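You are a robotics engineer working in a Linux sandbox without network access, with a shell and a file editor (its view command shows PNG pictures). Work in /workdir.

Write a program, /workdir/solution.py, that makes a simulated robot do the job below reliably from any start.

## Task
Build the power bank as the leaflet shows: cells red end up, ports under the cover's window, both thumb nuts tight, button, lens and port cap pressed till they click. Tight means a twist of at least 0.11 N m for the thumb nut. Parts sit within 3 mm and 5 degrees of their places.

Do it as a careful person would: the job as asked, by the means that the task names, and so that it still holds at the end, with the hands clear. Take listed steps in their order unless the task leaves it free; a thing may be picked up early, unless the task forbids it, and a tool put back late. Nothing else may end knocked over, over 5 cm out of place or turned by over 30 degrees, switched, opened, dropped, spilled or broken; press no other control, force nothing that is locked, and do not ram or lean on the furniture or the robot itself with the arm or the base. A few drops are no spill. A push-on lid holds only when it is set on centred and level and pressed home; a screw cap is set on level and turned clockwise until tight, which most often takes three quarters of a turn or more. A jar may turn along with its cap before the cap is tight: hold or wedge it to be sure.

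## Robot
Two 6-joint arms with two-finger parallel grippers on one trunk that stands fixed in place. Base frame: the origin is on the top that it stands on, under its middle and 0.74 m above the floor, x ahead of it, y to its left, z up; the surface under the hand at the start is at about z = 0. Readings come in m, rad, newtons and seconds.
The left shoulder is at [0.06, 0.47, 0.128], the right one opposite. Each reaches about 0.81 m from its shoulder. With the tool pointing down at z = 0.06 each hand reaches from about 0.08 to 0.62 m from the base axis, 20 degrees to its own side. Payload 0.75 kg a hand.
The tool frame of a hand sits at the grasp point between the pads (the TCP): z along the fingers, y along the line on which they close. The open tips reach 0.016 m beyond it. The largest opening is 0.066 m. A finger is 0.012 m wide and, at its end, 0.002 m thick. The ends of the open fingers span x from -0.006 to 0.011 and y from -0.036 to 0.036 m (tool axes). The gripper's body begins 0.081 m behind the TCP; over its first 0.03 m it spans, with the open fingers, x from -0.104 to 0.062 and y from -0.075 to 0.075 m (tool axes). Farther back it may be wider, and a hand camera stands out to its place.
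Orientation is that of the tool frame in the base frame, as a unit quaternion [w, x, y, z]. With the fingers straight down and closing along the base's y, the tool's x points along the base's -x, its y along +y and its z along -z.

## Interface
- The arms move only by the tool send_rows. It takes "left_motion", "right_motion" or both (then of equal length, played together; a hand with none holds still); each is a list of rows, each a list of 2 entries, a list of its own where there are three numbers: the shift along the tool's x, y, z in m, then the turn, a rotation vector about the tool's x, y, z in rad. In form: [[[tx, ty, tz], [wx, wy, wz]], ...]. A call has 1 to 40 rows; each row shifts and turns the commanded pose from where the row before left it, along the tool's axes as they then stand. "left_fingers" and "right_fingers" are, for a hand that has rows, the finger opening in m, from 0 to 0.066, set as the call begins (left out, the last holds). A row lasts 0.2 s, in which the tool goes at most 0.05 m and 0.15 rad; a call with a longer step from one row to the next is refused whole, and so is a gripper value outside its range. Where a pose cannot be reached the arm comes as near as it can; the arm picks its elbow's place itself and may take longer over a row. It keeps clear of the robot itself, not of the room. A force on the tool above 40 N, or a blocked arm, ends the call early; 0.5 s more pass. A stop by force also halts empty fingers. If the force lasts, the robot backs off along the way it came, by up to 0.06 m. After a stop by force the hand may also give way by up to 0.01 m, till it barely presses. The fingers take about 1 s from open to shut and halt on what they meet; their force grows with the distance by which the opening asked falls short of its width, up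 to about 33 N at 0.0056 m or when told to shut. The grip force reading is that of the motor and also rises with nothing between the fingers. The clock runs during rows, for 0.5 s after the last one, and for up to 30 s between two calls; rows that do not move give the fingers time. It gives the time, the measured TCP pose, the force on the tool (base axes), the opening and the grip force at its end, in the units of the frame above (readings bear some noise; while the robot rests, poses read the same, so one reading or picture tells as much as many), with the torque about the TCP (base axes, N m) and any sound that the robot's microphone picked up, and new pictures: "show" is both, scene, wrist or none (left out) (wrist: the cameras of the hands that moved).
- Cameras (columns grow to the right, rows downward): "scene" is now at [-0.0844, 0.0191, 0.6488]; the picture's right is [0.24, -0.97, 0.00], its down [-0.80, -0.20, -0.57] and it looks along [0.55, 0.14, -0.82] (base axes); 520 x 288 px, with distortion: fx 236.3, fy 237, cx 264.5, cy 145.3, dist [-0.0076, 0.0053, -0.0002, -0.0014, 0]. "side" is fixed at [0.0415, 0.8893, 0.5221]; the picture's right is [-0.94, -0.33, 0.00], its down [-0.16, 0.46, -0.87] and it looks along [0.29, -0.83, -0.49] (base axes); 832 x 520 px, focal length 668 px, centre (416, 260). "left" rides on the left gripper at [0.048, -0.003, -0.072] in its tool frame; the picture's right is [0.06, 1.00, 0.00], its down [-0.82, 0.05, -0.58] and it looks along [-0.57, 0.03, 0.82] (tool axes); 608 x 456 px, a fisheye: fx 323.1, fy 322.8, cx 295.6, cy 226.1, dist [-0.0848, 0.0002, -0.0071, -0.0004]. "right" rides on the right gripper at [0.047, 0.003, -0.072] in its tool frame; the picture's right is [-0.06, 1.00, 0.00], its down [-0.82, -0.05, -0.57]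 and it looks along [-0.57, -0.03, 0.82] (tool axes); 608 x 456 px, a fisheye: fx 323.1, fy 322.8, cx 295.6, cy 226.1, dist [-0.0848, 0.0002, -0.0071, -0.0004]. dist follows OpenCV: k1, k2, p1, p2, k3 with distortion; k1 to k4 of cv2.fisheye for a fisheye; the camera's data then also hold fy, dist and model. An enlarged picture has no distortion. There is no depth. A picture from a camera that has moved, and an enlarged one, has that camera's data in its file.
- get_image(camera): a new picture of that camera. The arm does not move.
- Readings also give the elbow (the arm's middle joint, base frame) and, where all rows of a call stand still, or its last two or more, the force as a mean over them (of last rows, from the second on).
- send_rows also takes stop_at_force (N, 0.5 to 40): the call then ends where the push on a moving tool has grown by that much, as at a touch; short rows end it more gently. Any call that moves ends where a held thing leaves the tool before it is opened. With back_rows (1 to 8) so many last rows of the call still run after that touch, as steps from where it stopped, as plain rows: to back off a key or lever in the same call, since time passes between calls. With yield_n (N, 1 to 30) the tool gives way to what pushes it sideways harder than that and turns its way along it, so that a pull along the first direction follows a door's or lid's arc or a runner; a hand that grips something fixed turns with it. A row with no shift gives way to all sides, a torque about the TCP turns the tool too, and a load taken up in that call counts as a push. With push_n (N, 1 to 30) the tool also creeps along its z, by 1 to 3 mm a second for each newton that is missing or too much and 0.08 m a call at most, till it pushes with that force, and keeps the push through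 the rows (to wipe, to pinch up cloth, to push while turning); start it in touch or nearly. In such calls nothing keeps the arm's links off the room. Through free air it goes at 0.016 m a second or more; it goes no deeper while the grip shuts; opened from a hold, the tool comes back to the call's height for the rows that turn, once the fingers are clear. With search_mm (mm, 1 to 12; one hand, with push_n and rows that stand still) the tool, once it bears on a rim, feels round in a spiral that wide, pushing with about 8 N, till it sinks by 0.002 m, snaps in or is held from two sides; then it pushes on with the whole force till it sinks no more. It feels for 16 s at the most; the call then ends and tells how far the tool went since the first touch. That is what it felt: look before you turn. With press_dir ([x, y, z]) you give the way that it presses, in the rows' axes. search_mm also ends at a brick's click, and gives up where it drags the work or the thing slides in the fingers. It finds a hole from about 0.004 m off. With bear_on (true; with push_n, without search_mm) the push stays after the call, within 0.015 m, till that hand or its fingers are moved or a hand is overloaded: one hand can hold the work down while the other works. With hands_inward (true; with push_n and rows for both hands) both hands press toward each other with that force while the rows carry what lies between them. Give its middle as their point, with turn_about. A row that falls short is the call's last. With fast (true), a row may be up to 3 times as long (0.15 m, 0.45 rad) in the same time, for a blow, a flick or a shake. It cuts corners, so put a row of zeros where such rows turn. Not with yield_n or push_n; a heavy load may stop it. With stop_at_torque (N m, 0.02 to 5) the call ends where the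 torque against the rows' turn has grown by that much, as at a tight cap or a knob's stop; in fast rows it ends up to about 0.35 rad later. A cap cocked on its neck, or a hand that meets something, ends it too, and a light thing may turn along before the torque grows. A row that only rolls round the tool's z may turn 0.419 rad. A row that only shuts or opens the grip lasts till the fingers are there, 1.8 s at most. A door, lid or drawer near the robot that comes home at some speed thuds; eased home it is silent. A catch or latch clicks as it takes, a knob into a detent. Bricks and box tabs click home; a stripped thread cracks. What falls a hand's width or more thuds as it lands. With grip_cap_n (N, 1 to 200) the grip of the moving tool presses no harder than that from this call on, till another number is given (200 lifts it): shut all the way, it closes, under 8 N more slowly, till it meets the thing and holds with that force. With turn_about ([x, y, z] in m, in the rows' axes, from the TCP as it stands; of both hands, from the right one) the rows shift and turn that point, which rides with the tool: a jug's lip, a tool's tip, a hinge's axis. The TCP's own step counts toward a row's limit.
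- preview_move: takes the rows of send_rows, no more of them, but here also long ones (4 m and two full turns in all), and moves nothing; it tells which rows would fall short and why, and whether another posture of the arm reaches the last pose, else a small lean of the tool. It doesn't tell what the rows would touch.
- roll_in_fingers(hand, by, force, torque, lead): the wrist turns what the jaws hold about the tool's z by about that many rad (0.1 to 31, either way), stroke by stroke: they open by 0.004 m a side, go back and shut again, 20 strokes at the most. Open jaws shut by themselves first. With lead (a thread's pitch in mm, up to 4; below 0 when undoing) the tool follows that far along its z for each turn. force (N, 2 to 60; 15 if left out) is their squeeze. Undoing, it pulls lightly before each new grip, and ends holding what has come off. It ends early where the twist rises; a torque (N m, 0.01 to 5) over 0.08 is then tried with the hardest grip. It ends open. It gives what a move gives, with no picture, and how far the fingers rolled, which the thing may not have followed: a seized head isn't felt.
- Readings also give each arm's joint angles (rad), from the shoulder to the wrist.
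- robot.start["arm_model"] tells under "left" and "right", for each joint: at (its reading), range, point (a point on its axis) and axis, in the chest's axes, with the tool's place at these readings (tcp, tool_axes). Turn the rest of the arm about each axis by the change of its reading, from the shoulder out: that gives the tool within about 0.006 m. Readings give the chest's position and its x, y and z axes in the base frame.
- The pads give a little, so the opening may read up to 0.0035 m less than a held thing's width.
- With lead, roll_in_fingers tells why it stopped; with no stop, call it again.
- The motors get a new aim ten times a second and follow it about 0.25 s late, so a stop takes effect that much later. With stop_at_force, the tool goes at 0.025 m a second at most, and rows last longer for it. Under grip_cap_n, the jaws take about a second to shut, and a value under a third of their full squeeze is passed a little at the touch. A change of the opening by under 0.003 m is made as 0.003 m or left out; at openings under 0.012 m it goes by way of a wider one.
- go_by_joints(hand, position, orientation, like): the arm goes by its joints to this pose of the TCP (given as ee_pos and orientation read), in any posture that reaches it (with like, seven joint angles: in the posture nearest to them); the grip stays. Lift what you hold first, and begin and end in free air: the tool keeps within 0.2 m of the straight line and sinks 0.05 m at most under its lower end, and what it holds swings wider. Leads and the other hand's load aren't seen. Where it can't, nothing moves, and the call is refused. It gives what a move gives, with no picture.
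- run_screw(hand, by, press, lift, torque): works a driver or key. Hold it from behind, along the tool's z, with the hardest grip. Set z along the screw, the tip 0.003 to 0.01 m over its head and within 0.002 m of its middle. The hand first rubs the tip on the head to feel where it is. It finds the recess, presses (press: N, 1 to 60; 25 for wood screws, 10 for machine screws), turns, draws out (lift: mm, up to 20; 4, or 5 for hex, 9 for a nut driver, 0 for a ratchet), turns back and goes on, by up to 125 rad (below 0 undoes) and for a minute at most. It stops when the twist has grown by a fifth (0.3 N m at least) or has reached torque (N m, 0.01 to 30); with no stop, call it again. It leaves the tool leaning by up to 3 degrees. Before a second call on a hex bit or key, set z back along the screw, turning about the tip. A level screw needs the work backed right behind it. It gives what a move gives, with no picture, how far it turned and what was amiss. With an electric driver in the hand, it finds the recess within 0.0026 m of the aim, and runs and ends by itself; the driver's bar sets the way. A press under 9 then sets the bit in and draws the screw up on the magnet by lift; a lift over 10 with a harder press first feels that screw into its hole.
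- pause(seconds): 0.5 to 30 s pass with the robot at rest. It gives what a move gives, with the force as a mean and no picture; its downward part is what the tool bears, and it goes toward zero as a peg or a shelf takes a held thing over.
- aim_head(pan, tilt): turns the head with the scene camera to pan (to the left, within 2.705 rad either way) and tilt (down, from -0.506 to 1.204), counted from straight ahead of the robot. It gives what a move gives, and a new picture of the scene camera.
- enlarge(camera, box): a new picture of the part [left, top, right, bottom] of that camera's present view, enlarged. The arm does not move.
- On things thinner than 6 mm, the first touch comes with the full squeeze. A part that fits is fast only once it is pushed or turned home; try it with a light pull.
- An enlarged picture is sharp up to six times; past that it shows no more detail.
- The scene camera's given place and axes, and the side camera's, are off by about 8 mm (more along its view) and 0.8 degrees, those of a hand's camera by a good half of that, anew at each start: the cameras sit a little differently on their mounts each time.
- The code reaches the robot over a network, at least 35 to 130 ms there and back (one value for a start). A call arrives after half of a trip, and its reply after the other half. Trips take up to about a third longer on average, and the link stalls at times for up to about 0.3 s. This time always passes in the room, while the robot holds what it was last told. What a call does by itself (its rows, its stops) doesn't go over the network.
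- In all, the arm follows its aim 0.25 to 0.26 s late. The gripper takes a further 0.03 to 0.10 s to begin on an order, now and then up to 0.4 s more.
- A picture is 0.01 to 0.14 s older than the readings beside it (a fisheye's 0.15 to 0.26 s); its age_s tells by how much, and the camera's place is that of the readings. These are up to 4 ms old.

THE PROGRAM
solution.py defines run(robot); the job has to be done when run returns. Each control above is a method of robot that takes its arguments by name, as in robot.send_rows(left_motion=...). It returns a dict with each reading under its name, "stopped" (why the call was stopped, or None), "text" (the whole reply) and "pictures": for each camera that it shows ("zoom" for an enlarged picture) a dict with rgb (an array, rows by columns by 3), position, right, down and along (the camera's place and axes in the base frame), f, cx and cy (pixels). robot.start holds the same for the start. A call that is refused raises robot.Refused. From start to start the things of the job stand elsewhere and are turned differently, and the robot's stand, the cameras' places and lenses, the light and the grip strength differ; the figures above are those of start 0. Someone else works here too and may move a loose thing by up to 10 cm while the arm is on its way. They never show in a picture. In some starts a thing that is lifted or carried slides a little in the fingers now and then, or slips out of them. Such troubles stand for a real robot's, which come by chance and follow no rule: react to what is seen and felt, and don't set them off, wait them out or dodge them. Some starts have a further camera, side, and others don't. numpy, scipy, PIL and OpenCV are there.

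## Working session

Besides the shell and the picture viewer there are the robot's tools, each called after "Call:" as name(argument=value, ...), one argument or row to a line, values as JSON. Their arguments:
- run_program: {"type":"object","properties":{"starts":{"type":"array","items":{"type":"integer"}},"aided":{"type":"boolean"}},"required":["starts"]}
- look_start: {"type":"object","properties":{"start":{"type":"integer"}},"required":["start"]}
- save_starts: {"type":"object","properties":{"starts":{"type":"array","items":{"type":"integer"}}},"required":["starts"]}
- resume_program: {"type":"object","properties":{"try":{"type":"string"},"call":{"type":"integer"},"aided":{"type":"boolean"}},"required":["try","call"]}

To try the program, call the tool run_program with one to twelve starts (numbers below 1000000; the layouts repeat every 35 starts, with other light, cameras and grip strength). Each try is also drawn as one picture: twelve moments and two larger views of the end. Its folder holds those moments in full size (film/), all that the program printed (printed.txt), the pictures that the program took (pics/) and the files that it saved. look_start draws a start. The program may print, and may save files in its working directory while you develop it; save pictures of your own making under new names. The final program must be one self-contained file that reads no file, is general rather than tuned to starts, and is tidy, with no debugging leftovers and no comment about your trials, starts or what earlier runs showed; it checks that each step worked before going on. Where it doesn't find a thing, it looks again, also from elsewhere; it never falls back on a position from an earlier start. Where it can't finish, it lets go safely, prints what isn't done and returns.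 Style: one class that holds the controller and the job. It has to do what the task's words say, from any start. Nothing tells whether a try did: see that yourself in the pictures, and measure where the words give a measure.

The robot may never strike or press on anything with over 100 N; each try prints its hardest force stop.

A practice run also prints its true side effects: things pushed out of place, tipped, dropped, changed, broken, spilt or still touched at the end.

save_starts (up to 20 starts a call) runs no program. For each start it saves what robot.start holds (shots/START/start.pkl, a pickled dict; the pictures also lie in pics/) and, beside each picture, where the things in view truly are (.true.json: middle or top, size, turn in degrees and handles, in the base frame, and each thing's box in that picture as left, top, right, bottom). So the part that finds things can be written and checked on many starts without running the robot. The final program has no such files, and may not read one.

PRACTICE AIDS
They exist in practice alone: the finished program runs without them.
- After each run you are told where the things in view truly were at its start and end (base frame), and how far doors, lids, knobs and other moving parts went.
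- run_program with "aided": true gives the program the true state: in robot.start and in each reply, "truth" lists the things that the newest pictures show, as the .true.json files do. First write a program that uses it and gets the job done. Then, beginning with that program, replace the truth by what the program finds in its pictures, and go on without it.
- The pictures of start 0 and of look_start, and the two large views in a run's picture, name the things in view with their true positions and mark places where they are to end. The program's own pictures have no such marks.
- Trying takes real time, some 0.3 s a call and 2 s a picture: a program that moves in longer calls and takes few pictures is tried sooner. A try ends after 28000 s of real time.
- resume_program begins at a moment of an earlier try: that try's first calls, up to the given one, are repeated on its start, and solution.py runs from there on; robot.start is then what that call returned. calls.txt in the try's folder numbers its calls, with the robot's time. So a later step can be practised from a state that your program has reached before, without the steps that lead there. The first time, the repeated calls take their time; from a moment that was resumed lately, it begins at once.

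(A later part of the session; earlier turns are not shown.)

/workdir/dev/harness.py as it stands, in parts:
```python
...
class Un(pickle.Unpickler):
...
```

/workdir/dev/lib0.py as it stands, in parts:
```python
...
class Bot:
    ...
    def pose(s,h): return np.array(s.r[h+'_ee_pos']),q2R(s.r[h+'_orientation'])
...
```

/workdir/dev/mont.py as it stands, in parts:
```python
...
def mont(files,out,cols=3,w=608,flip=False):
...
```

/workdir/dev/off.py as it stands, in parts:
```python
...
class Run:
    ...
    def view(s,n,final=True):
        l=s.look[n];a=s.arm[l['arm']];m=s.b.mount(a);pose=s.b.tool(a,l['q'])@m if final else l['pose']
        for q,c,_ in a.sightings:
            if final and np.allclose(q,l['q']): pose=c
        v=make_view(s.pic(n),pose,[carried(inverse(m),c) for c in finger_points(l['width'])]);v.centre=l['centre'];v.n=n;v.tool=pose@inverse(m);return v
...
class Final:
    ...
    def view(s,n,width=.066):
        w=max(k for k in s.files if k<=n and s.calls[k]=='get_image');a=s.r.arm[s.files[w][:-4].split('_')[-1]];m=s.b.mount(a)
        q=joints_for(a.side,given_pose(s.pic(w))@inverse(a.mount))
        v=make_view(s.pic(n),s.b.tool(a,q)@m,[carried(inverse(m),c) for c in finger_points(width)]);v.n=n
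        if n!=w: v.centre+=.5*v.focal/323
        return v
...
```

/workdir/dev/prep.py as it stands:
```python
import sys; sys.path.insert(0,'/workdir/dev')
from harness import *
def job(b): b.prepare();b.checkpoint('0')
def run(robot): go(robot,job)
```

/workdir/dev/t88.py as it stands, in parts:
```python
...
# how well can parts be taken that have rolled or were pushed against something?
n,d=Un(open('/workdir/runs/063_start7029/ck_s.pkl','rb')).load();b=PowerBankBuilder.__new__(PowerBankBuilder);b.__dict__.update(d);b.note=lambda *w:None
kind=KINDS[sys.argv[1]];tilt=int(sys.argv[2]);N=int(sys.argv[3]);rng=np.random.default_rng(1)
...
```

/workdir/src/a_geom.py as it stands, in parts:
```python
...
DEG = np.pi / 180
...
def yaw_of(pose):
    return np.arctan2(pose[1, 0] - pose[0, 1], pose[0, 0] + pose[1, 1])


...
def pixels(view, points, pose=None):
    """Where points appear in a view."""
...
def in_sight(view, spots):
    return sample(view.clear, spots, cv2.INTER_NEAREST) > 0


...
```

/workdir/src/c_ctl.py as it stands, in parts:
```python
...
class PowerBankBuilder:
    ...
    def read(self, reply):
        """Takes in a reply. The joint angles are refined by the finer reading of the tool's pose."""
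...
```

View /workdir/runs/080_start179/film.png

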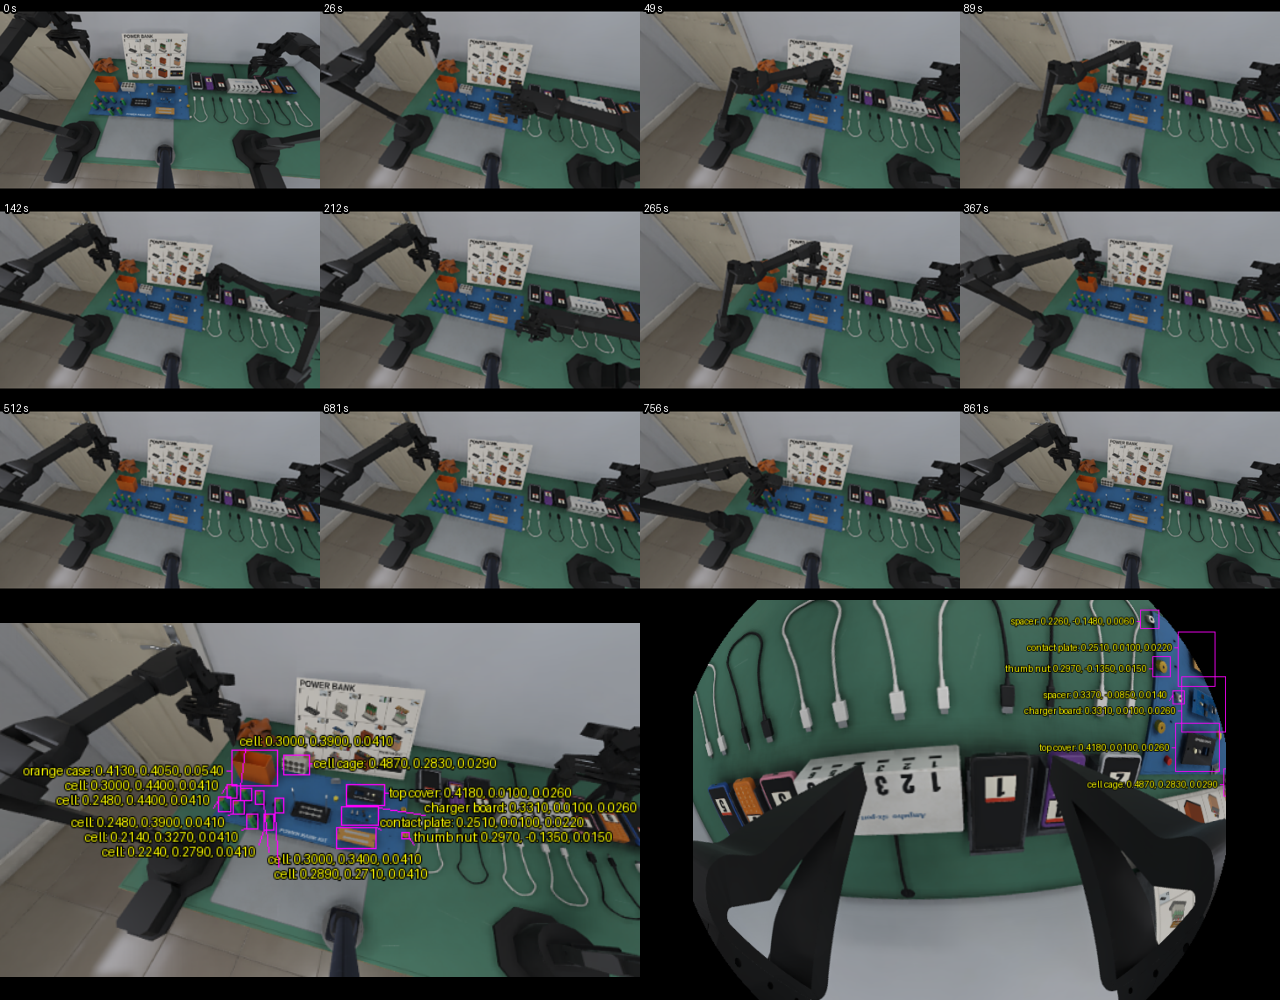

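```bash
cd /workdir; sed -n 85,135p runs/080_start179/calls.txt | cut -c1-200; cat dev/harness.py; cat dev/off.py; cat dev/res2.py; cat dev/drop3.py; cat dev/mkdrop.sh; ls runs | tail -40; df -h . | tail -1
```

```text
85 91.6 s get_image
86 92.8 s send_rows
87 93.9 s pause
88 94.0 s get_image
89 96.6 s send_rows
90 98.9 s send_rows
91 100.0 s pause
92 100.1 s get_image
93 101.3 s send_rows
94 102.3 s pause
95 102.4 s get_image
96 103.6 s send_rows
97 104.7 s pause
98 104.8 s get_image
99 115.6 s send_rows
100 118.8 s send_rows
101 119.9 s pause
102 120.0 s get_image
103 120.0 s enlarge
104 125.2 s send_rows
105 126.3 s pause
106 126.4 s get_image
107 126.5 s enlarge
108 131.5 s send_rows
109 134.9 s send_rows
110 135.9 s pause
111 136.0 s get_image
112 136.1 s enlarge
113 141.3 s send_rows
114 142.4 s pause
115 142.5 s get_image
116 142.5 s enlarge
117 147.6 s send_rows
118 150.8 s send_rows
119 151.8 s pause
120 151.9 s get_image
121 152.0 s enlarge
122 157.2 s send_rows
123 158.3 s pause
124 158.3 s get_image
125 158.4 s enlarge
126 161.6 s send_rows
127 162.4 s go_by_joints
128 165.8 s send_rows
129 168.8 s send_rows
130 169.8 s pause
131 169.9 s get_image
132 170.0 s enlarge
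133 175.0 s send_rows
134 176.1 s pause
135 176.2 s get_image
import os;os.environ["OMP_NUM_THREADS"]=os.environ["OPENBLAS_NUM_THREADS"]="1"
import pickle,time,sys,traceback,os
import main
from main import *
del run
np.set_printoptions(precision=2,suppress=True,linewidth=200)
KINDS={k.name:k for k in vars(main).values() if isinstance(k,SimpleNamespace) and hasattr(k,'edges')}
class Pk(pickle.Pickler):
    def persistent_id(s,o): return None if not isinstance(o,SimpleNamespace) else o.name if hasattr(o,'edges') else [x is o for x in STAGES].index(True) if hasattr(o,'entry') else None
class Un(pickle.Unpickler):
    def persistent_load(s,n): return KINDS[n] if n in KINDS else STAGES[n]
LOG=sys.stdout if os.getcwd() in('/workdir','/workdir/dev') else open('log.txt','w')
class Proxy:
    def __init__(s,robot,n=0): s._r=robot;s.n=n;s.start=robot.start;s.Refused=robot.Refused;s.log=[];s.last=robot.start;s.clock=robot.start.get('clock',0)
    def __getattr__(s,name):
        f=getattr(s._r,name)
        def call(**k):
            s.n+=1
            try: r=f(**k)
            except s._r.Refused as e: print('REFUSED',s.n,name,e);raise
            s.log.append((s.n,name,k,{a:b for a,b in r.items() if a!='pictures'}))
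            if 'clock' in r: s.last=r;s.clock=r['clock']
            if r['stopped']: print('  [%d] stopped: %s'%(s.n,r['stopped'][:150]),file=LOG)
            odd={a:b for a,b in r.items() if 'sound' in a or 'heard' in a}
            if odd or name in('roll_in_fingers',) or 'push_n' in k: print(s.n,'TEXT',odd,' | '.join(l for l in r['text'].split('\n') if not l.startswith(('left_','right_','chest','head pan'))),file=LOG)
            return r
        return call
class Dev(PowerBankBuilder):
    def __init__(s,robot,state=None):
        s.looks=[];s.moves=[];s.fits=[]
        if state is None: super().__init__(Proxy(robot))
        else:
            n,d=state;s.clicks=s.strokes=0;s.leaflet=frame((.495,0,0));s.__dict__.update(d);[a.__dict__.setdefault("barred",[]) for a in s.arms];s.robot=Proxy(robot,n)
    def read(s,reply):
        for a in s.arms: a.force=np.array(reply[a.name+'_ft_force'])
        return super().read(reply)
    def look(s,arm,box=None):
        v=super().look(arm,box);v.n=s.robot.n
        s.looks.append(dict(n=s.robot.n,arm=arm.name,q=arm.q.copy(),width=arm.width,box=box,pose=v.pose,centre=v.centre));return v
    def send(s,arm,aims,*a,**k):
        q0=arm.q.copy();r=super().send(arm,aims,*a,**k)
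        s.moves.append(dict(n=s.robot.n,arm=arm.name,q0=q0,q=arm.q.copy(),aims=np.array(aims),way=arm.way.copy(),trim=arm.trim.copy(),force=arm.force,stopped=r['stopped']));return r
    def note(s,*w):
        print(s.robot.n,*w,file=LOG,flush=True)
        if w[0] in('MISHAP','JAM'): print(s.robot.n,'stage',len(s.fitted),*w)
    def complete(s,stage):
        super().complete(stage);s.checkpoint(str(len(s.fitted)));s.dump()
    def checkpoint(s,name):
        d={k:v for k,v in s.__dict__.items() if k not in('robot','looks','moves','fits')}
        Pk(open(f'ck_{name}.pkl','wb')).dump((s.robot.n,d));print(f'== {name}: call {s.robot.n} clock {s.robot.clock:.0f} cpu {time.process_time():.0f}',file=LOG,flush=True)
    def dump(s):
        Pk(open('dev.pkl','wb')).dump(dict(looks=s.looks,moves=s.moves,fits=s.fits,arms=s.arms,calls=s.robot.log,parts=getattr(s,'parts',[])))
def go(robot,job,state=None):
    b=Dev(robot,Un(open(state,'rb')).load() if state else None);t=time.process_time()
    try: job(b)
    except Exception: print(traceback.format_exc()[-900:])
    finally: b.dump();print('fitted %d cpu %.1f clock %.0f calls %d'%(len(b.fitted),time.process_time()-t,b.robot.clock,b.robot.n))
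def peek(b,arm,target,size,yaw,lean,dist,ang=15,tip=0):
    T=tool_pose((0,0,0),yaw*DEG,lean*DEG,tip*DEG);local=np.array([.048-dist*np.sin(ang*DEG),0,-.072+dist*np.cos(ang*DEG)])
    T[:3,3]=np.array(target)-T[:3,:3]@local;T=b.within_reach(arm,T)
    if np.linalg.norm(T[:2,3]-b.tool(arm)[:2,3])>.1 or abs(b.joints(arm,T)-arm.q)[5]>.5: b.travel(arm,T,height=.17)
    else: b.move(arm,T)
    w=b.look(arm);pts=np.array(target)+np.array([(x,y,z) for x in(-1,1) for y in(-1,1) for z in(-1,1)])*size
    return w,b.close_look(arm,w,pts)

def P(kind,x,y,z,yaw=0): return SimpleNamespace(kind=kind,sure=True,pose=frame((x,y,z),(0,0,yaw*DEG)))
import sys,glob,json,pickle,os,time;sys.path.insert(0,'/workdir/dev')
from main import *
from harness import Un,KINDS
from mont import mont
np.set_printoptions(precision=2,suppress=True,linewidth=200)
class Run:
    def __init__(s,d):
        s.d=d=d if '/' in d else sorted(glob.glob('/workdir/runs/'+d))[-1];s.__dict__.update(Un(open(d+'/dev.pkl','rb')).load());s.b=PowerBankBuilder.__new__(PowerBankBuilder);s.b.strokes=0;s.b.leaflet=frame((.505,.15,0));s.arm={a.name:a for a in s.arms};s.look={l['n']:l for l in s.looks}
        fs=sorted(glob.glob(d+'/pics/*.png'),key=lambda f:int(os.path.basename(f).split('_')[0]));ns=[c[0] for c in s.calls if c[1] in('get_image','enlarge','aim_head')];s.files=dict(zip(ns[::-1],fs[::-1]))
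        s.start=int(d.split('start')[-1].split('_')[0])
    def pic(s,n):
        f=s.files[n];p=json.load(open(f[:-4]+'.json'));p['rgb']=cv2.imread(f)[...,::-1].copy();return p
    def view(s,n,final=True):
        l=s.look[n];a=s.arm[l['arm']];m=s.b.mount(a);pose=s.b.tool(a,l['q'])@m if final else l['pose']
        for q,c,_ in a.sightings:
            if final and np.allclose(q,l['q']): pose=c
        v=make_view(s.pic(n),pose,[carried(inverse(m),c) for c in finger_points(l['width'])]);v.centre=l['centre'];v.n=n;v.tool=pose@inverse(m);return v
    def truth(s):
        th=json.load(open(f'/workdir/shots/{s.start%35}/pics/000_scene.true.json'))['things']
        o=[x for x in th if x['name']=='contact plate'][0]['centre'][1]-.01
        for x in th: x['centre'][1]-=o
        return th
def draw(v,model=None,pose=None,scale=1,im=None,col=(255,0,255),mask=False):
    if im is None: im=cv2.resize(v.rgb[...,::-1],None,fx=scale,fy=scale,interpolation=cv2.INTER_CUBIC)
    if mask:
        for c in cv2.findContours(v.clear,cv2.RETR_LIST,cv2.CHAIN_APPROX_NONE)[0]: cv2.polylines(im,[(c*scale).astype(np.int32)],True,(0,255,255),1)
    if model is not None:
        e,p,n=edges_in(v,model,np.eye(4) if pose is None else pose)
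        for q in p: cv2.circle(im,tuple(np.round(((q+.5)*scale-.5)*8).astype(int)),8,col,-1,cv2.LINE_AA,3)
    return im
def plan_view(v,z,lo,hi,g):
    p=grid(lo,hi,g,z);return (*mosaic(v if isinstance(v,list) else [v],p),p)
def ortho(v,c,z,w,h,grain,gain=1):
    im,ok,_=plan_view(v,z,(c[0]-w/2,c[1]-h/2),(c[0]+w/2,c[1]+h/2),grain);return np.clip(im[::-1,::-1,::-1]*gain*(.5+.5*ok[::-1,::-1,None]),0,255).astype(np.uint8)

def recal(r,ns=None):
    for a in r.arms:
        ls=[l for l in r.looks if l['arm']==a.name and l['box'] is None];vs=[r.view(l['n']) for l in ls];a.sightings=[]
        for l,v in zip(ls,vs):
            a.q=l['q'];r.b.look=lambda arm:v;r.b.sight_mat(a,np.eye(18)*1e-9)
        r.b.solve_calibration(a);r.b.solve_calibration(a)
        print(a.name,len(a.sightings),np.array([gap(r.b.tool(a,q)@r.b.mount(a),cam) for q,cam,w in a.sightings]).std(0)*1000);a.sightings=[]

class Final:
    """A final-file run's pictures, with the calibration of a dev run on the same start."""
    def __init__(s,d,dev):
        s.r=Run(dev);s.b=s.r.b;s.d=d='/workdir/runs/'+d
        s.calls={int(l.split()[0]):l.split()[-1] for l in open(d+'/calls.txt')}
        ns=[n for n,c in s.calls.items() if c in('get_image','enlarge','aim_head')]
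        fs=sorted(glob.glob(d+'/pics/*.png'),key=lambda f:int(os.path.basename(f).split('_')[0]));s.files=dict(zip(ns[::-1],fs[::-1]))
    def pic(s,n):
        f=s.files[n];p=json.load(open(f[:-4]+'.json'));p['rgb']=cv2.imread(f)[...,::-1].copy();return p
    def view(s,n,width=.066):
        w=max(k for k in s.files if k<=n and s.calls[k]=='get_image');a=s.r.arm[s.files[w][:-4].split('_')[-1]];m=s.b.mount(a)
        q=joints_for(a.side,given_pose(s.pic(w))@inverse(a.mount))
        v=make_view(s.pic(n),s.b.tool(a,q)@m,[carried(inverse(m),c) for c in finger_points(width)]);v.n=n
        if n!=w: v.centre+=.5*v.focal/323
        return v
    def wides(s,a,b): return [s.view(n) for n in sorted(s.files) if a<=n<=b and s.calls[n]=='get_image' and s.calls.get(n+1)!='enlarge']
import sys; sys.path.insert(0,'/workdir/dev')
from harness import *
CK,FITTED,MORE='%s',%d,%d
def job(b):
    b.fitted=[SimpleNamespace(kind=s.kind,pose=b.base@s.seat,sure=True) for s in STAGES[:FITTED]];b.parts=[];b.robot.n=0;b.read(b.robot.pause(seconds=.5))
    for a in b.arms: b.lose_aim(a);a.held=a.plan=None
    b.survey(SWEEPS[:1]);b.checkpoint('s')
    for st in STAGES[FITTED:FITTED+MORE]: b.complete(st)
    for a in b.arms: b.park(a)
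def run(robot): go(robot,job,CK)
import sys; sys.path.insert(0,'/workdir/dev')
from harness import *
import harness
CK,FITTED,FS='%s',%d,%s
class Dropper(Dev):
    def travel(b,arm,pose,height=TRAVEL,**o):
        if arm.held is not None and arm.plan.stage is not None and FS:
            kind=arm.plan.part.kind;T=b.tool(arm);f=FS.pop(0);b.park(b.left if arm is b.right else b.right)
            top=lambda p:b.within_reach(arm,shifted(p,z=max(height-p[2,3],0)))
            mid=b.blend(arm,top(T),top(pose),f);b.move(arm,top(T),mid);nxt=b.blend(arm,top(T),top(pose),f+.1)
            at=middle_of(kind,b.tool(arm)@arm.held);arm.held=None;b.move(arm,nxt,pace=.015,fingers=arm.plan.grip.width+.008)
            b.note('DROP',kind.name,f,1000*at);b.story+='\n %%d f%%.2f at %%.0f %%.0f'%%(b.robot.n,f,*1000*at[:2]);raise Mishap('dropped')
        return super().travel(arm,pose,height,**o)
    def survey(b,sweeps):
        super().survey(sweeps);k=STAGES[FITTED].kind
        b.story+=' >'+','.join('(%%.0f %%.0f %%.0f t%%.0f)'%%(*1000*middle_of(p.kind,p.pose),tilt_of(p.pose)/DEG) for p in b.parts if p.kind is k);b.checkpoint('s')
    def note(b,*w):
        print(b.robot.n,*w,file=LOG,flush=True)
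        if w[0]=='PLAN': b.story+=' %%s%%.0f'%%(w[3][0],w[4])
        if str(w[0]).startswith('JAM'): b.story+=' jam'
harness.Dev=Dropper
def job(b):
    b.story='';b.robot.n=0;st=STAGES[FITTED];bad=0;b.parts=[p for p in b.parts if p.kind in FLAT+BOXES or True]
    try:
        while bad<3:
            try:
                if b.missing(st.kind) and b.fell_into_place(st): b.story+=' fell in place';break
                if not any(p.kind is st.kind for p in b.parts): raise Mishap('not seen')
                if b.carry_out(b.plan(st,bad)): b.story+=' FITTED';break
            except Mishap as m:
                bad=0 if str(m)=='dropped' else bad+1
                if bad: b.story+=' [%%d %%s]'%%(b.robot.n,str(m)[-22:])
                b.let_go()
                if bad<3: b.survey(SWEEPS[:1+(bad>0)])
    finally: print(b.story)
def run(robot): go(robot,job,CK)
#!/bin/bash
cd /workdir; python3 dev/build.py; python3 -c "print(open('dev/drop3.py').read()%('/workdir/runs/$1/ck_$2.pkl',$2,'[$3]'))" > solution.py
069_start164
069_start165
069_start166
069_start167
069_start168
069_start169
070_start18266
070_start230508
070_start301914
070_start417234
070_start4405
070_start52785
070_start612361
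070_start64047
070_start745048
070_start88515
070_start9487
070_start980006
071_start52785
072_start52785
073_start52785
074_start230508
074_start52785
075_start230508
076_start230508
077_start52785
078_start52785
079_start146
080_start170
080_start171
080_start172
080_start173
080_start174
080_start175
080_start176
080_start177
080_start178
080_start179
080_start180
080_start181
/dev/vda        252G  2.2G   79G   3% /
```

```bash
cd /workdir; awk '{printf "%s:%s ",$1,substr($4,1,4)}' runs/080_start179/calls.txt | fold -w 220 | sed -n 5,14p; cp dev/prep.py solution.py
```

```text
s 111:get_ 112:enla 113:send 114:paus 115:get_ 116:enla 117:send 118:send 119:paus 120:get_ 121:enla 122:send 123:paus 124:get_ 125:enla 126:send 127:go_b 128:send 129:send 130:paus 131:get_ 132:enla 133:send 134:paus 13
5:get_ 136:enla 137:send 138:paus 139:get_ 140:enla 141:send 142:paus 143:get_ 144:enla 145:send 146:paus 147:get_ 148:enla 149:send 150:paus 151:get_ 152:enla 153:send 154:paus 155:get_ 156:enla 157:send 158:paus 159:ge
t_ 160:enla 161:send 162:send 163:paus 164:get_ 165:enla 166:send 167:send 168:send 169:send 170:send 171:send 172:send 173:send 174:send 175:go_b 176:send 177:paus 178:get_ 179:send 180:paus 181:get_ 182:send 183:paus 1
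84:get_ 185:send 186:paus 187:get_ 188:send 189:paus 190:get_ 191:send 192:paus 193:get_ 194:send 195:paus 196:get_ 197:send 198:paus 199:get_ 200:send 201:paus 202:get_ 203:send 204:send 205:paus 206:get_ 207:send 208:p
aus 209:get_ 210:go_b 211:send 212:paus 213:get_ 214:send 215:paus 216:get_ 217:enla 218:send 219:paus 220:get_ 221:enla 222:send 223:send 224:paus 225:get_ 226:enla 227:send 228:paus 229:get_ 230:enla 231:send 232:send 
233:paus 234:get_ 235:enla 236:send 237:paus 238:get_ 239:enla 240:send 241:send 242:paus 243:get_ 244:enla 245:send 246:paus 247:get_ 248:enla 249:send 250:paus 251:get_ 252:send 253:paus 254:get_ 255:send 256:paus 257:
get_ 258:send 259:paus 260:get_ 261:send 262:paus 263:get_ 264:send 265:paus 266:get_ 267:send 268:paus 269:get_ 270:send 271:paus 272:get_ 273:send 274:paus 275:get_ 276:send 277:send 278:paus 279:get_ 280:send 281:paus
 282:get_ 283:send 284:paus 285:get_ 286:send 287:send 288:paus 289:get_ 290:go_b 291:send 292:paus 293:get_ 294:send 295:paus 296:get_ 297:send 298:paus 299:get_ 300:send 301:paus 302:get_ 303:send 304:paus 305:get_ 306
:send 307:paus 308:get_ 309:send 310:paus 311:get_ 312:send 313:paus 314:get_ 315:send 316:paus 317:get_ 318:send 319:send 320:paus 321:get_ 322:send 323:paus 324:get_ 325:send 326:paus 327:get_ 328:send 329:paus 330:get
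_ 331:send 332:send 333:paus 334:get_ 335:enla 336:send 337:paus 338:get_ 339:enla 340:send 341:send 342:paus 343:get_ 344:enla 345:send 346:paus 347:get_ 348:enla 349:send 350:paus 351:get_ 352:enla 353:send 354:paus 35
```

Call:
run_program(
  starts=[179],
)

```text
start 179: the program ran to its end; ended at 266 s after 160 calls; force stops 0; side effects: none; picture: runs/081_start179/film.png
truly, at the start (base frame, m): cell cage middle [0.418, 0.27, 0.028], turned -90.0 degrees; cell middle [0.248, 0.44, 0.041], turned -90.0 degrees; cell middle [0.248, 0.39, 0.041], turned -90.0 degrees; cell middle [0.214, 0.327, 0.041], turned 3.0 degrees; cell middle [0.224, 0.279, 0.041], turned -63.0 degrees; cell middle [0.3, 0.44, 0.041], turned -90.0 degrees; cell middle [0.3, 0.39, 0.041], turned -90.0 degrees; cell middle [0.3, 0.34, 0.041], turned -90.0 degrees; cell middle [0.289, 0.271, 0.041], turned 90.0 degrees; contact plate middle [0.251, 0.01, 0.022], turned -90.0 degrees; spacer middle [0.337, -0.085, 0.014], turned 3.0 degrees; spacer middle [0.226, -0.148, 0.006], turned -120.0 degrees; charger board middle [0.331, 0.01, 0.026], turned -90.0 degrees; orange case middle [0.413, 0.405, 0.054], turned -90.0 degrees; top cover middle [0.418, 0.01, 0.026], turned -90.0 degrees; thumb nut middle [0.297, -0.135, 0.015], turned -8.0 degrees
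truly, at the end (base frame, m): cell cage middle [0.418, 0.27, 0.028], turned -90.0 degrees; cell middle [0.248, 0.44, 0.041], turned -90.0 degrees; cell middle [0.248, 0.39, 0.041], turned -90.0 degrees; cell middle [0.214, 0.327, 0.041], turned 3.0 degrees; cell middle [0.224, 0.279, 0.041], turned -63.0 degrees; cell middle [0.3, 0.44, 0.041], turned -90.0 degrees; cell middle [0.3, 0.39, 0.041], turned -90.0 degrees; cell middle [0.3, 0.34, 0.041], turned -90.0 degrees; cell middle [0.289, 0.271, 0.041], turned 90.0 degrees; contact plate middle [0.251, 0.01, 0.022], turned -90.0 degrees; spacer middle [0.337, -0.085, 0.014], turned 3.0 degrees; spacer middle [0.226, -0.148, 0.006], turned -120.0 degrees; charger board middle [0.331, 0.01, 0.026], turned -90.0 degrees; orange case middle [0.413, 0.405, 0.054], turned -90.0 degrees; top cover middle [0.418, 0.01, 0.026], turned -90.0 degrees; thumb nut middle [0.297, -0.135, 0.015], turned -8.0 degrees
fitted 0 cpu 70.8 clock 266 calls 160
```

```bash
cd /workdir; python3 - <<'E' > solution.py
print(open('dev/res3.py').read()%('/workdir/runs/081_start179/ck_0.pkl',0,1))
E
cat dev/t60.py; cat dev/mont.py; cat dev/ed.py; grep -n "note(" src/*.py | cut -c1-170
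```

```text
from off import *
n,d=Un(open(f'/workdir/runs/{sys.argv[1]}/ck_{sys.argv[2]}.pkl','rb')).load();b=PowerBankBuilder.__new__(PowerBankBuilder);b.__dict__.update(d);b.note=print
kind=[k for k in KINDS.values() if k.name.startswith(sys.argv[3])][0]
st=[s for s in STAGES if s.kind is kind][0];p=[p for p in b.parts if p.kind is st.kind][0];print(1000*p.pose[:3,3],p.pose[:3,:3])
ob=b.obstacles(p.pose,[p]);out=[]
for a in b.arms:
 for g in p.kind.grips:
  for each in p.pose@p.kind.alike:
    T=each@g.pose
    if b.reaches(a,T):
        q=b.joints(a,T)+a.calibration[:6];w=g.width+2*GAPE;c=carried(T,np.vstack([*finger_points(w),HAND_CORNERS]))
        out.append((1000*b.room(a,T,g.width,GAPE,ob),a.side,180-tilt_of(T)/DEG,yaw_of(each)/DEG,b.reaches(a,shifted(T,z=.04)),1000*(c[:,2]-floor_under(c)).min(),1000*before_leaflet(b.leaflet,c).min(),1000*hand_distance(carried(inverse(T),ob),g.width,w).min(),1000*hand_distance(carried(inverse(T),ob),g.width,w-.004).min(),*q))
print('room side lean yaw up floor leaflet hand hand3 q')
for o in sorted(out)[::-1][:10]: print(np.array(o))
t=time.time()
try: pl=b.plan(st,0);print(pl.arm.name,pl.part.kind.name,pl.rating*1000,pl.start[:3,3],pl.end[:3,3],time.time()-t)
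except Mishap as m: print(m)
import sys,cv2,glob,numpy as np,os
def mont(files,out,cols=3,w=608,flip=False):
    ims=[]
    for f in files:
        im=cv2.imread(f) if isinstance(f,str) else f
        im=cv2.resize(im,(w,int(im.shape[0]*w/im.shape[1])),interpolation=cv2.INTER_AREA)
        if flip: im=im[::-1,::-1].copy()
        if isinstance(f,str): cv2.putText(im,os.path.basename(f)[:-4],(3,14),0,0.5,(0,255,255),1)
        ims.append(im)
    h=max(i.shape[0] for i in ims)
    ims=[np.pad(i,((0,h-i.shape[0]),(0,0),(0,0))) for i in ims]
    while len(ims)%cols: ims.append(np.zeros_like(ims[0]))
    cv2.imwrite(out,np.vstack([np.hstack(ims[i:i+cols]) for i in range(0,len(ims),cols)]))
if __name__=='__main__':
    mont(sys.argv[3:],'/workdir/tmp/a.jpg',int(sys.argv[1]),int(sys.argv[2]))
def sub(p,*pairs):
    p='/workdir/src/'+p.removesuffix('.py')+'.py';s=open(p).read()
    for a,b in pairs:
        assert s.count(a)==1,(p,a,s.count(a))
        s=s.replace(a,b)
    open(p,'w').write(s)
def cut(p,a,b,new):
    p='/workdir/src/'+p.removesuffix('.py')+'.py';s=open(p).read();i=s.index(a);j=s.index(b,i+1) if b else len(s);open(p,'w').write(s[:i]+new+s[j:])
src/b_kit.py:405:    note("identify", kind.name, middle * 1000, ["%s t%.0f y%.0f z%.0f %.2f %d" % (k.name[:4], tilt_of(f.pose) / DEG, np.arctan2(f.pose[0, 2], -f.pose[1, 
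src/d_find.py:34:        self.note("mat", 1000 * (carried(mat.pose, corners) - corners).ravel(), round(mat.share, 2))
src/d_find.py:68:        self.note("survey", "; ".join("%s %.0f %.0f %.0f y%.0f t%.0f" % (p.kind.name, *1000 * middle_of(p.kind, p.pose), yaw_of(p.pose) / DEG, tilt_of(p.
src/e_plan.py:122:            self.note("  level", [round(1000 * plan.rating, 1) for plan in plans])
src/f_hand.py:22:            self.note("line", attempt, 1000 * (slope @ off)[[0, 1, 5]], round(1000 * height, 1))
src/f_hand.py:43:        self.note("   nudge", 1000 * change, 1000 * (arm.q - start))
src/f_hand.py:78:        self.note("measure", kind.name, 1000 * gap(plan.start, found.pose), round(rough.share, 2), round(found.share, 2))
src/f_hand.py:92:        self.note("at grip", 1000 * step(pose, self.tool(arm)))
src/f_hand.py:94:        self.note("shut", arm.width, 1000 * step(pose, self.tool(arm)))
src/f_hand.py:116:        self.note("held", kind.name, 1000 * gap(pose, found.pose), round(found.share, 2), "from plan", 1000 * step(inverse(arm.plan.grip.pose), inverse(
src/f_hand.py:136:        self.note("set", 1000 * gap(place, self.tool(arm) @ arm.held), arm.force)
src/f_hand.py:164:        self.note("stack", 1000 * step(frame(BASE), found.pose), round(found.share, 2), found.count)
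src/f_hand.py:206:            self.note("in", 1000 * gap(mouth, self.tool(arm) @ arm.held), arm.force)
src/f_hand.py:210:                    self.note("stir", 1000 * gap(mouth, self.tool(arm) @ arm.held), arm.force)
src/f_hand.py:217:                self.note("down", 1000 * gap(end, self.tool(arm) @ arm.held), arm.force, arm.width)
src/f_hand.py:221:            self.note("JAM")
src/f_hand.py:229:        self.note("roll %.2f" % arm.q[5], 1000 * self.tool(arm)[:3, 3], arm.force, reply[arm.name + "_ft_torque"], arm.width)
src/f_hand.py:267:        self.note("touch", 1000 * gap(pose, self.tool(arm)), arm.force)
src/f_hand.py:272:                self.note("push", force, 1000 * gap(pose, self.tool(arm)), arm.force)
src/f_hand.py:290:            self.note("inspect", kind.name, 1000 * gap(self.base @ stage.seat, found.pose), round(found.share, 2))
src/f_hand.py:318:        self.note("PLAN", arm.name, part.kind.name, "fit" if stage else "shift", round(plan.rating * 1000, 1), "alpha %.0f" % (180 - tilt_of(plan.grip.p
src/f_hand.py:335:            self.note("JAM: not in place")
src/f_hand.py:373:                self.note("MISHAP", mishap)
```

Call:
resume_program(
  try="080_start179",
  call=174,
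)

```text
start 179: the program ran to its end; ended at 509 s after 126 calls; force stops 0; side effects: none; picture: runs/082_start179/film.png
truly, at the start (base frame, m): cell cage middle [0.418, 0.27, 0.028], turned -90.0 degrees; cell middle [0.248, 0.44, 0.041], turned -90.0 degrees; cell middle [0.248, 0.39, 0.041], turned -90.0 degrees; cell middle [0.214, 0.327, 0.041], turned 3.0 degrees; cell middle [0.224, 0.279, 0.041], turned -63.0 degrees; cell middle [0.3, 0.44, 0.041], turned -90.0 degrees; cell middle [0.3, 0.39, 0.041], turned -90.0 degrees; cell middle [0.3, 0.34, 0.041], turned -90.0 degrees; cell middle [0.289, 0.271, 0.041], turned 90.0 degrees; contact plate middle [0.251, 0.01, 0.022], turned -90.0 degrees; spacer middle [0.337, -0.085, 0.014], turned 3.0 degrees; spacer middle [0.226, -0.148, 0.006], turned -120.0 degrees; charger board middle [0.331, 0.01, 0.026], turned -90.0 degrees; orange case middle [0.413, 0.405, 0.054], turned -90.0 degrees; top cover middle [0.418, 0.01, 0.026], turned -90.0 degrees; thumb nut middle [0.297, -0.135, 0.015], turned -8.0 degrees
truly, at the end (base frame, m): cell cage middle [0.487, 0.283, 0.029], turned -89.0 degrees; cell middle [0.248, 0.44, 0.041], turned -90.0 degrees; cell middle [0.248, 0.39, 0.041], turned -90.0 degrees; cell middle [0.214, 0.327, 0.041], turned 3.0 degrees; cell middle [0.224, 0.279, 0.041], turned -64.0 degrees; cell middle [0.3, 0.44, 0.041], turned -90.0 degrees; cell middle [0.3, 0.39, 0.041], turned -90.0 degrees; cell middle [0.3, 0.34, 0.041], turned -90.0 degrees; cell middle [0.289, 0.271, 0.041], turned 90.0 degrees; contact plate middle [0.251, 0.01, 0.022], turned -90.0 degrees; spacer middle [0.337, -0.085, 0.014], turned 3.0 degrees; spacer middle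 [0.226, -0.148, 0.006], turned -120.0 degrees; charger board middle [0.331, 0.01, 0.026], turned -90.0 degrees; orange case middle [0.413, 0.405, 0.054], turned -90.0 degrees; top cover middle [0.418, 0.01, 0.026], turned -90.0 degrees; thumb nut middle [0.297, -0.135, 0.015], turned -8.0 degrees
NOT FOUND
fitted 0 cpu 89.6 clock 508 calls 126
```

```bash
cd /workdir; cut -c1-260 runs/082_start179/log.txt | head -30; cat > dev/t102.py <<'E'
from off import *
r=Run(sys.argv[1]);c=np.array([float(x) for x in sys.argv[2].split(',')])/1000
n,d=Un(open(r.d+'/ck_s.pkl','rb')).load();print('leaflet',d['leaflet'][:3,3],yaw_of(d['leaflet'])/DEG)
out=[]
for l in r.looks:
    v=r.view(l['n']);s=pixels(v,c[None])
    if in_sight(v,s)[0] and (c-v.pose[:3,3])@v.pose[:3,2]>0:
        h=.07*v.focal[0]/np.linalg.norm(c-v.pose[:3,3]);M=np.array([[1,0,h-s[0,0]],[0,1,h-s[0,1]]])*160/h
        im=cv2.warpAffine(v.rgb[...,::-1],M,(320,320),flags=cv2.INTER_CUBIC);cv2.putText(im,str(l['n']),(3,14),0,.5,(0,255,255));out.append(im)
mont(out[:12],'/workdir/tmp/a.jpg',4,320);print(len(out))
E
cd dev; python3 t102.py 082_start179 487,283,29
```

```text
40 mat [ 0.07 -0.12 -0.09 -0.01 -0.09 -0.09] 0.78
49 identify cage [255.5 -11.5  31. ] ['cage t92 y-112 z32 0.14 -153', 'cage t93 y-119 z31 0.12 -168', 'cage t89 y90 z35 0.22 -195', 'cage t95 y102 z26 0.13 -220', 'cage t87 y116 z31 0.12 -239']
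58 identify cage [257.  26.  31.] ['cage t85 y116 z33 0.13 -150', 'cage t89 y-103 z26 0.16 -197', 'cage t90 y90 z34 0.22 -199', 'cage t98 y100 z27 0.20 -202', 'cage t89 y180 z36 0.18 -208']
66 identify cage [255.5  14.   31. ] ['cage t98 y92 z22 0.29 -132', 'cage t85 y119 z30 0.14 -166', 'cage t85 y118 z31 0.13 -170', 'cage t90 y-180 z35 0.16 -211', 'cage t85 y180 z32 0.16 -219']
75 identify port cap [461.  120.5  16. ] ['port t0 y180 z16 1.00 158', 'port t0 y180 z16 1.00 158', 'port t0 y180 z16 1.00 158']
84 identify button [446.  -83.5  14. ] ['butt t0 y180 z14 1.00 96', 'butt t180 y81 z14 0.75 64', 'butt t90 y-5 z14 0.76 50', 'butt t90 y-5 z14 0.76 50', 'butt t90 y-87 z14 0.72 42']
93 identify lens [380.  102.5  14. ] ['lens t0 y180 z14 1.00 96', 'lens t180 y-40 z14 0.75 64', 'lens t90 y-179 z16 0.61 22', 'lens t82 y-159 z17 0.60 20', 'lens t90 y-90 z16 0.57 14']
102 identify thumb nut [ 297.5 -136.    14.5] ['thum t0 y180 z14 0.85 84', 'thum t82 y-87 z17 0.53 8', 'thum t98 y92 z18 0.52 5', 'thum t180 y158 z14 0.49 -2', 'thum t38 y129 z16 0.47 -6']
110 identify thumb nut [ 390.5 -125.5   14.5] ['thum t0 y180 z14 0.83 80', 'thum t180 y93 z17 0.55 12', 'thum t99 y105 z18 0.54 9', 'thum t98 y91 z18 0.51 2', 'thum t90 y174 z17 0.49 -1']
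118 identify spacer [336.5 -85.   14. ] ['spac t0 y180 z14 0.95 116', 'spac t90 y88 z14 0.67 38', 'spac t90 y-92 z14 0.66 36', 'spac t90 y-98 z14 0.61 26', 'spac t90 y177 z14 0.60 24']
126 identify spacer [ 225.5 -148.     6. ] ['spac t0 y180 z6 1.00 128', 'spac t90 y-2 z6 0.63 30', 'spac t90 y178 z6 0.63 30', 'spac t90 y85 z6 0.62 28', 'spac t90 y88 z6 0.60 26']
126 survey case 413 405 54 y0 t0; cover 418 10 22 y-0 t0; plate 251 10 22 y0 t0; board 331 10 21 y-0 t0; cell 289 270 40 y-157 t0; cell 248 440 40 y105 t0; cell 300 340 40 y16 t0; cell 300 440 40 y-179 t0; cell 248 389 40 y163 t0; cell 300 390 40 y7 t0; cell 2
== s: call 126 clock 508 cpu 91
leaflet [ 0.52  0.15 -0.  ] 4.2777664638966515
4
```

View /workdir/tmp/a.jpg

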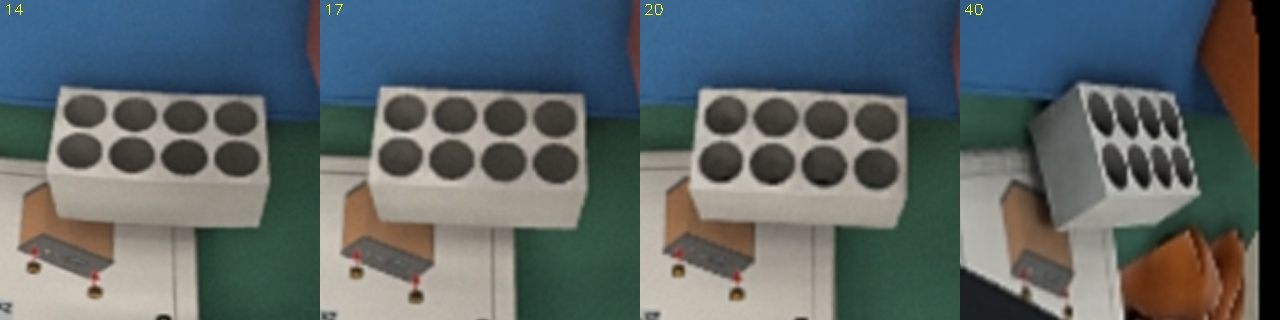

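```bash
cd /workdir; ls -d runs/*/pics | wc -l; ls runs/08[12]*/pics | wc -l; python3 - <<'E'
import glob,json,numpy as np
from PIL import Image
out={'cell cage':[],'orange case':[]}
for f in sorted(glob.glob('/workdir/shots/*/pics/000_left.true.json')):
    try: a=np.array(Image.open(f.replace('.true.json','.png')).convert('RGB')).astype(float)
    except Exception: continue
    for t in json.load(open(f))['things']:
        if t['name'] in out:
            l,u,r,d=t['box'] if 'box' in t else t[[k for k in t if 'box' in k][0]]
            if r-l>25 and d-u>25:
                c=np.median(a[int(u+.3*(d-u)):int(u+.7*(d-u)),int(l+.3*(r-l)):int(l+.7*(r-l))].reshape(-1,3),0);out[t['name']].append(100*c/(c.sum()+1))
for k,v in out.items(): print(k,len(v),np.percentile(v,(10,50,90),axis=0).round().tolist() if v else '')
E
cd dev; python3 t60.py 079_start146 s plate 2>&1 | tail -22 | cut -c1-200; grep -n "grips_for\|on_its_side\|FALLEN\|by_wall" ../src/*.py | cut -c1-170
```

```text
2
239
cell cage 37 [[32.0, 33.0, 31.0], [34.0, 33.0, 32.0], [35.0, 34.0, 34.0]]
orange case 37 [[23.0, 23.0, 9.0], [53.0, 25.0, 21.0], [65.0, 37.0, 44.0]]
[251.32 104.95   8.  ] [[ 0.94 -0.33  0.  ]
 [ 0.33  0.94  0.  ]
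 [ 0.    0.    1.  ]]
room side lean yaw up floor leaflet hand hand3 q
[-17.21   1.    16.    19.48   1.    -5.22 215.29 -16.56 -15.8    1.06   0.24   2.03   0.1    0.6   -0.24]
[ -17.63    1.     16.   -160.52    1.     -5.22  220.71  -16.56  -15.8     1.06    0.23    2.05    0.1     0.59    2.9 ]
[-18.28   1.    24.    19.48   1.    -5.87 172.81 -15.14 -15.14   1.11   0.66   1.37  -0.04   1.54  -0.11]
[-18.33   1.     0.    19.48   1.    -0.3  192.64 -18.3  -18.3    1.09   0.46   1.63   0.01   1.06  -0.14]
[ -18.33    1.      0.   -160.52    1.     -0.3   192.64  -18.3   -18.3     1.09    0.46    1.63    0.01    1.06   -0.14]
[-18.33   1.     0.    19.48   1.    -0.3  204.08 -18.3  -18.3    1.08   0.33   1.86   0.01   0.97  -0.16]
[ -18.33    1.      0.   -160.52    1.     -0.3   204.08  -18.3   -18.3     1.08    0.33    1.86    0.01    0.97   -0.16]
[-18.33   1.     0.    19.48   1.    -0.3  207.28 -18.3  -18.3    1.07   0.29   1.92   0.01   0.94  -0.16]
[ -18.33    1.      0.   -160.52    1.     -0.3   207.28  -18.3   -18.3     1.07    0.29    1.92    0.01    0.94   -0.16]
[-18.41  -1.     0.    19.48   1.    -0.3  203.39 -18.3  -18.3    1.22   1.01   0.6   -0.     1.53  -0.7 ]
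  level [np.float64(-16.9)]
  level [np.float64(-19.1)]
there is no room for the fingers
../src/b_kit.py:18:FALLEN = 20 * DEG                                 # the tilt from which a part no longer counts as standing
../src/b_kit.py:201:def on_its_side(kind, tilt=90, yaws=range(0, 180, 9)):
../src/b_kit.py:225:def grips_for(kind, pose):
../src/b_kit.py:227:    if tilt_of(pose) < FALLEN or kind in FLAT or kind is CAP:
../src/b_kit.py:236:        each.pose = inverse(on_its_side(kind)[0]) @ each.pose
../src/b_kit.py:256:SOUGHT = ([(CASE, standing(CASE), None, False), (CASE, on_its_side(CASE), None, True),
../src/b_kit.py:257:           (CAGE, standing(CAGE), None, False), (CAGE, on_its_side(CAGE), None, True)]
../src/b_kit.py:378:    if kind in FLAT and tilt_of(pose) > FALLEN:
../src/b_kit.py:388:    return upright + (on_its_side(kind) if kind in BOXES else [])
../src/e_plan.py:88:        kind, upright = part.kind, tilt_of(part.pose) < FALLEN
../src/e_plan.py:96:                edges = on_its_side(kind, 30, (0, 180))
../src/e_plan.py:98:            yield self.endings(part, self.arms, grips_for(kind, part.pose), goals)
../src/e_plan.py:145:                    for arm in self.arms for grip in grips_for(part.kind, pose)]
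../src/f_hand.py:71:        by_wall = kind is CASE and tilt_of(plan.start) > 45 * DEG
../src/f_hand.py:72:        back = plan.start[:3, 2] if by_wall else UP
../src/f_hand.py:84:        near, tolerance = shifted(pose, *0.022 * by_wall * back), 0.55 * MM if opening < width + 2 * GAPE else 1 * MM
../src/f_hand.py:85:        if blocked or not self.line_up(arm, near, PAD, 0.018 * (not by_wall), tolerance=tolerance):
../src/f_hand.py:88:        if by_wall:
../src/f_hand.py:93:        self.fingers(arm, 0, grip_cap_n=CASE_SQUEEZE if kind is CASE and not by_wall else 200)
```

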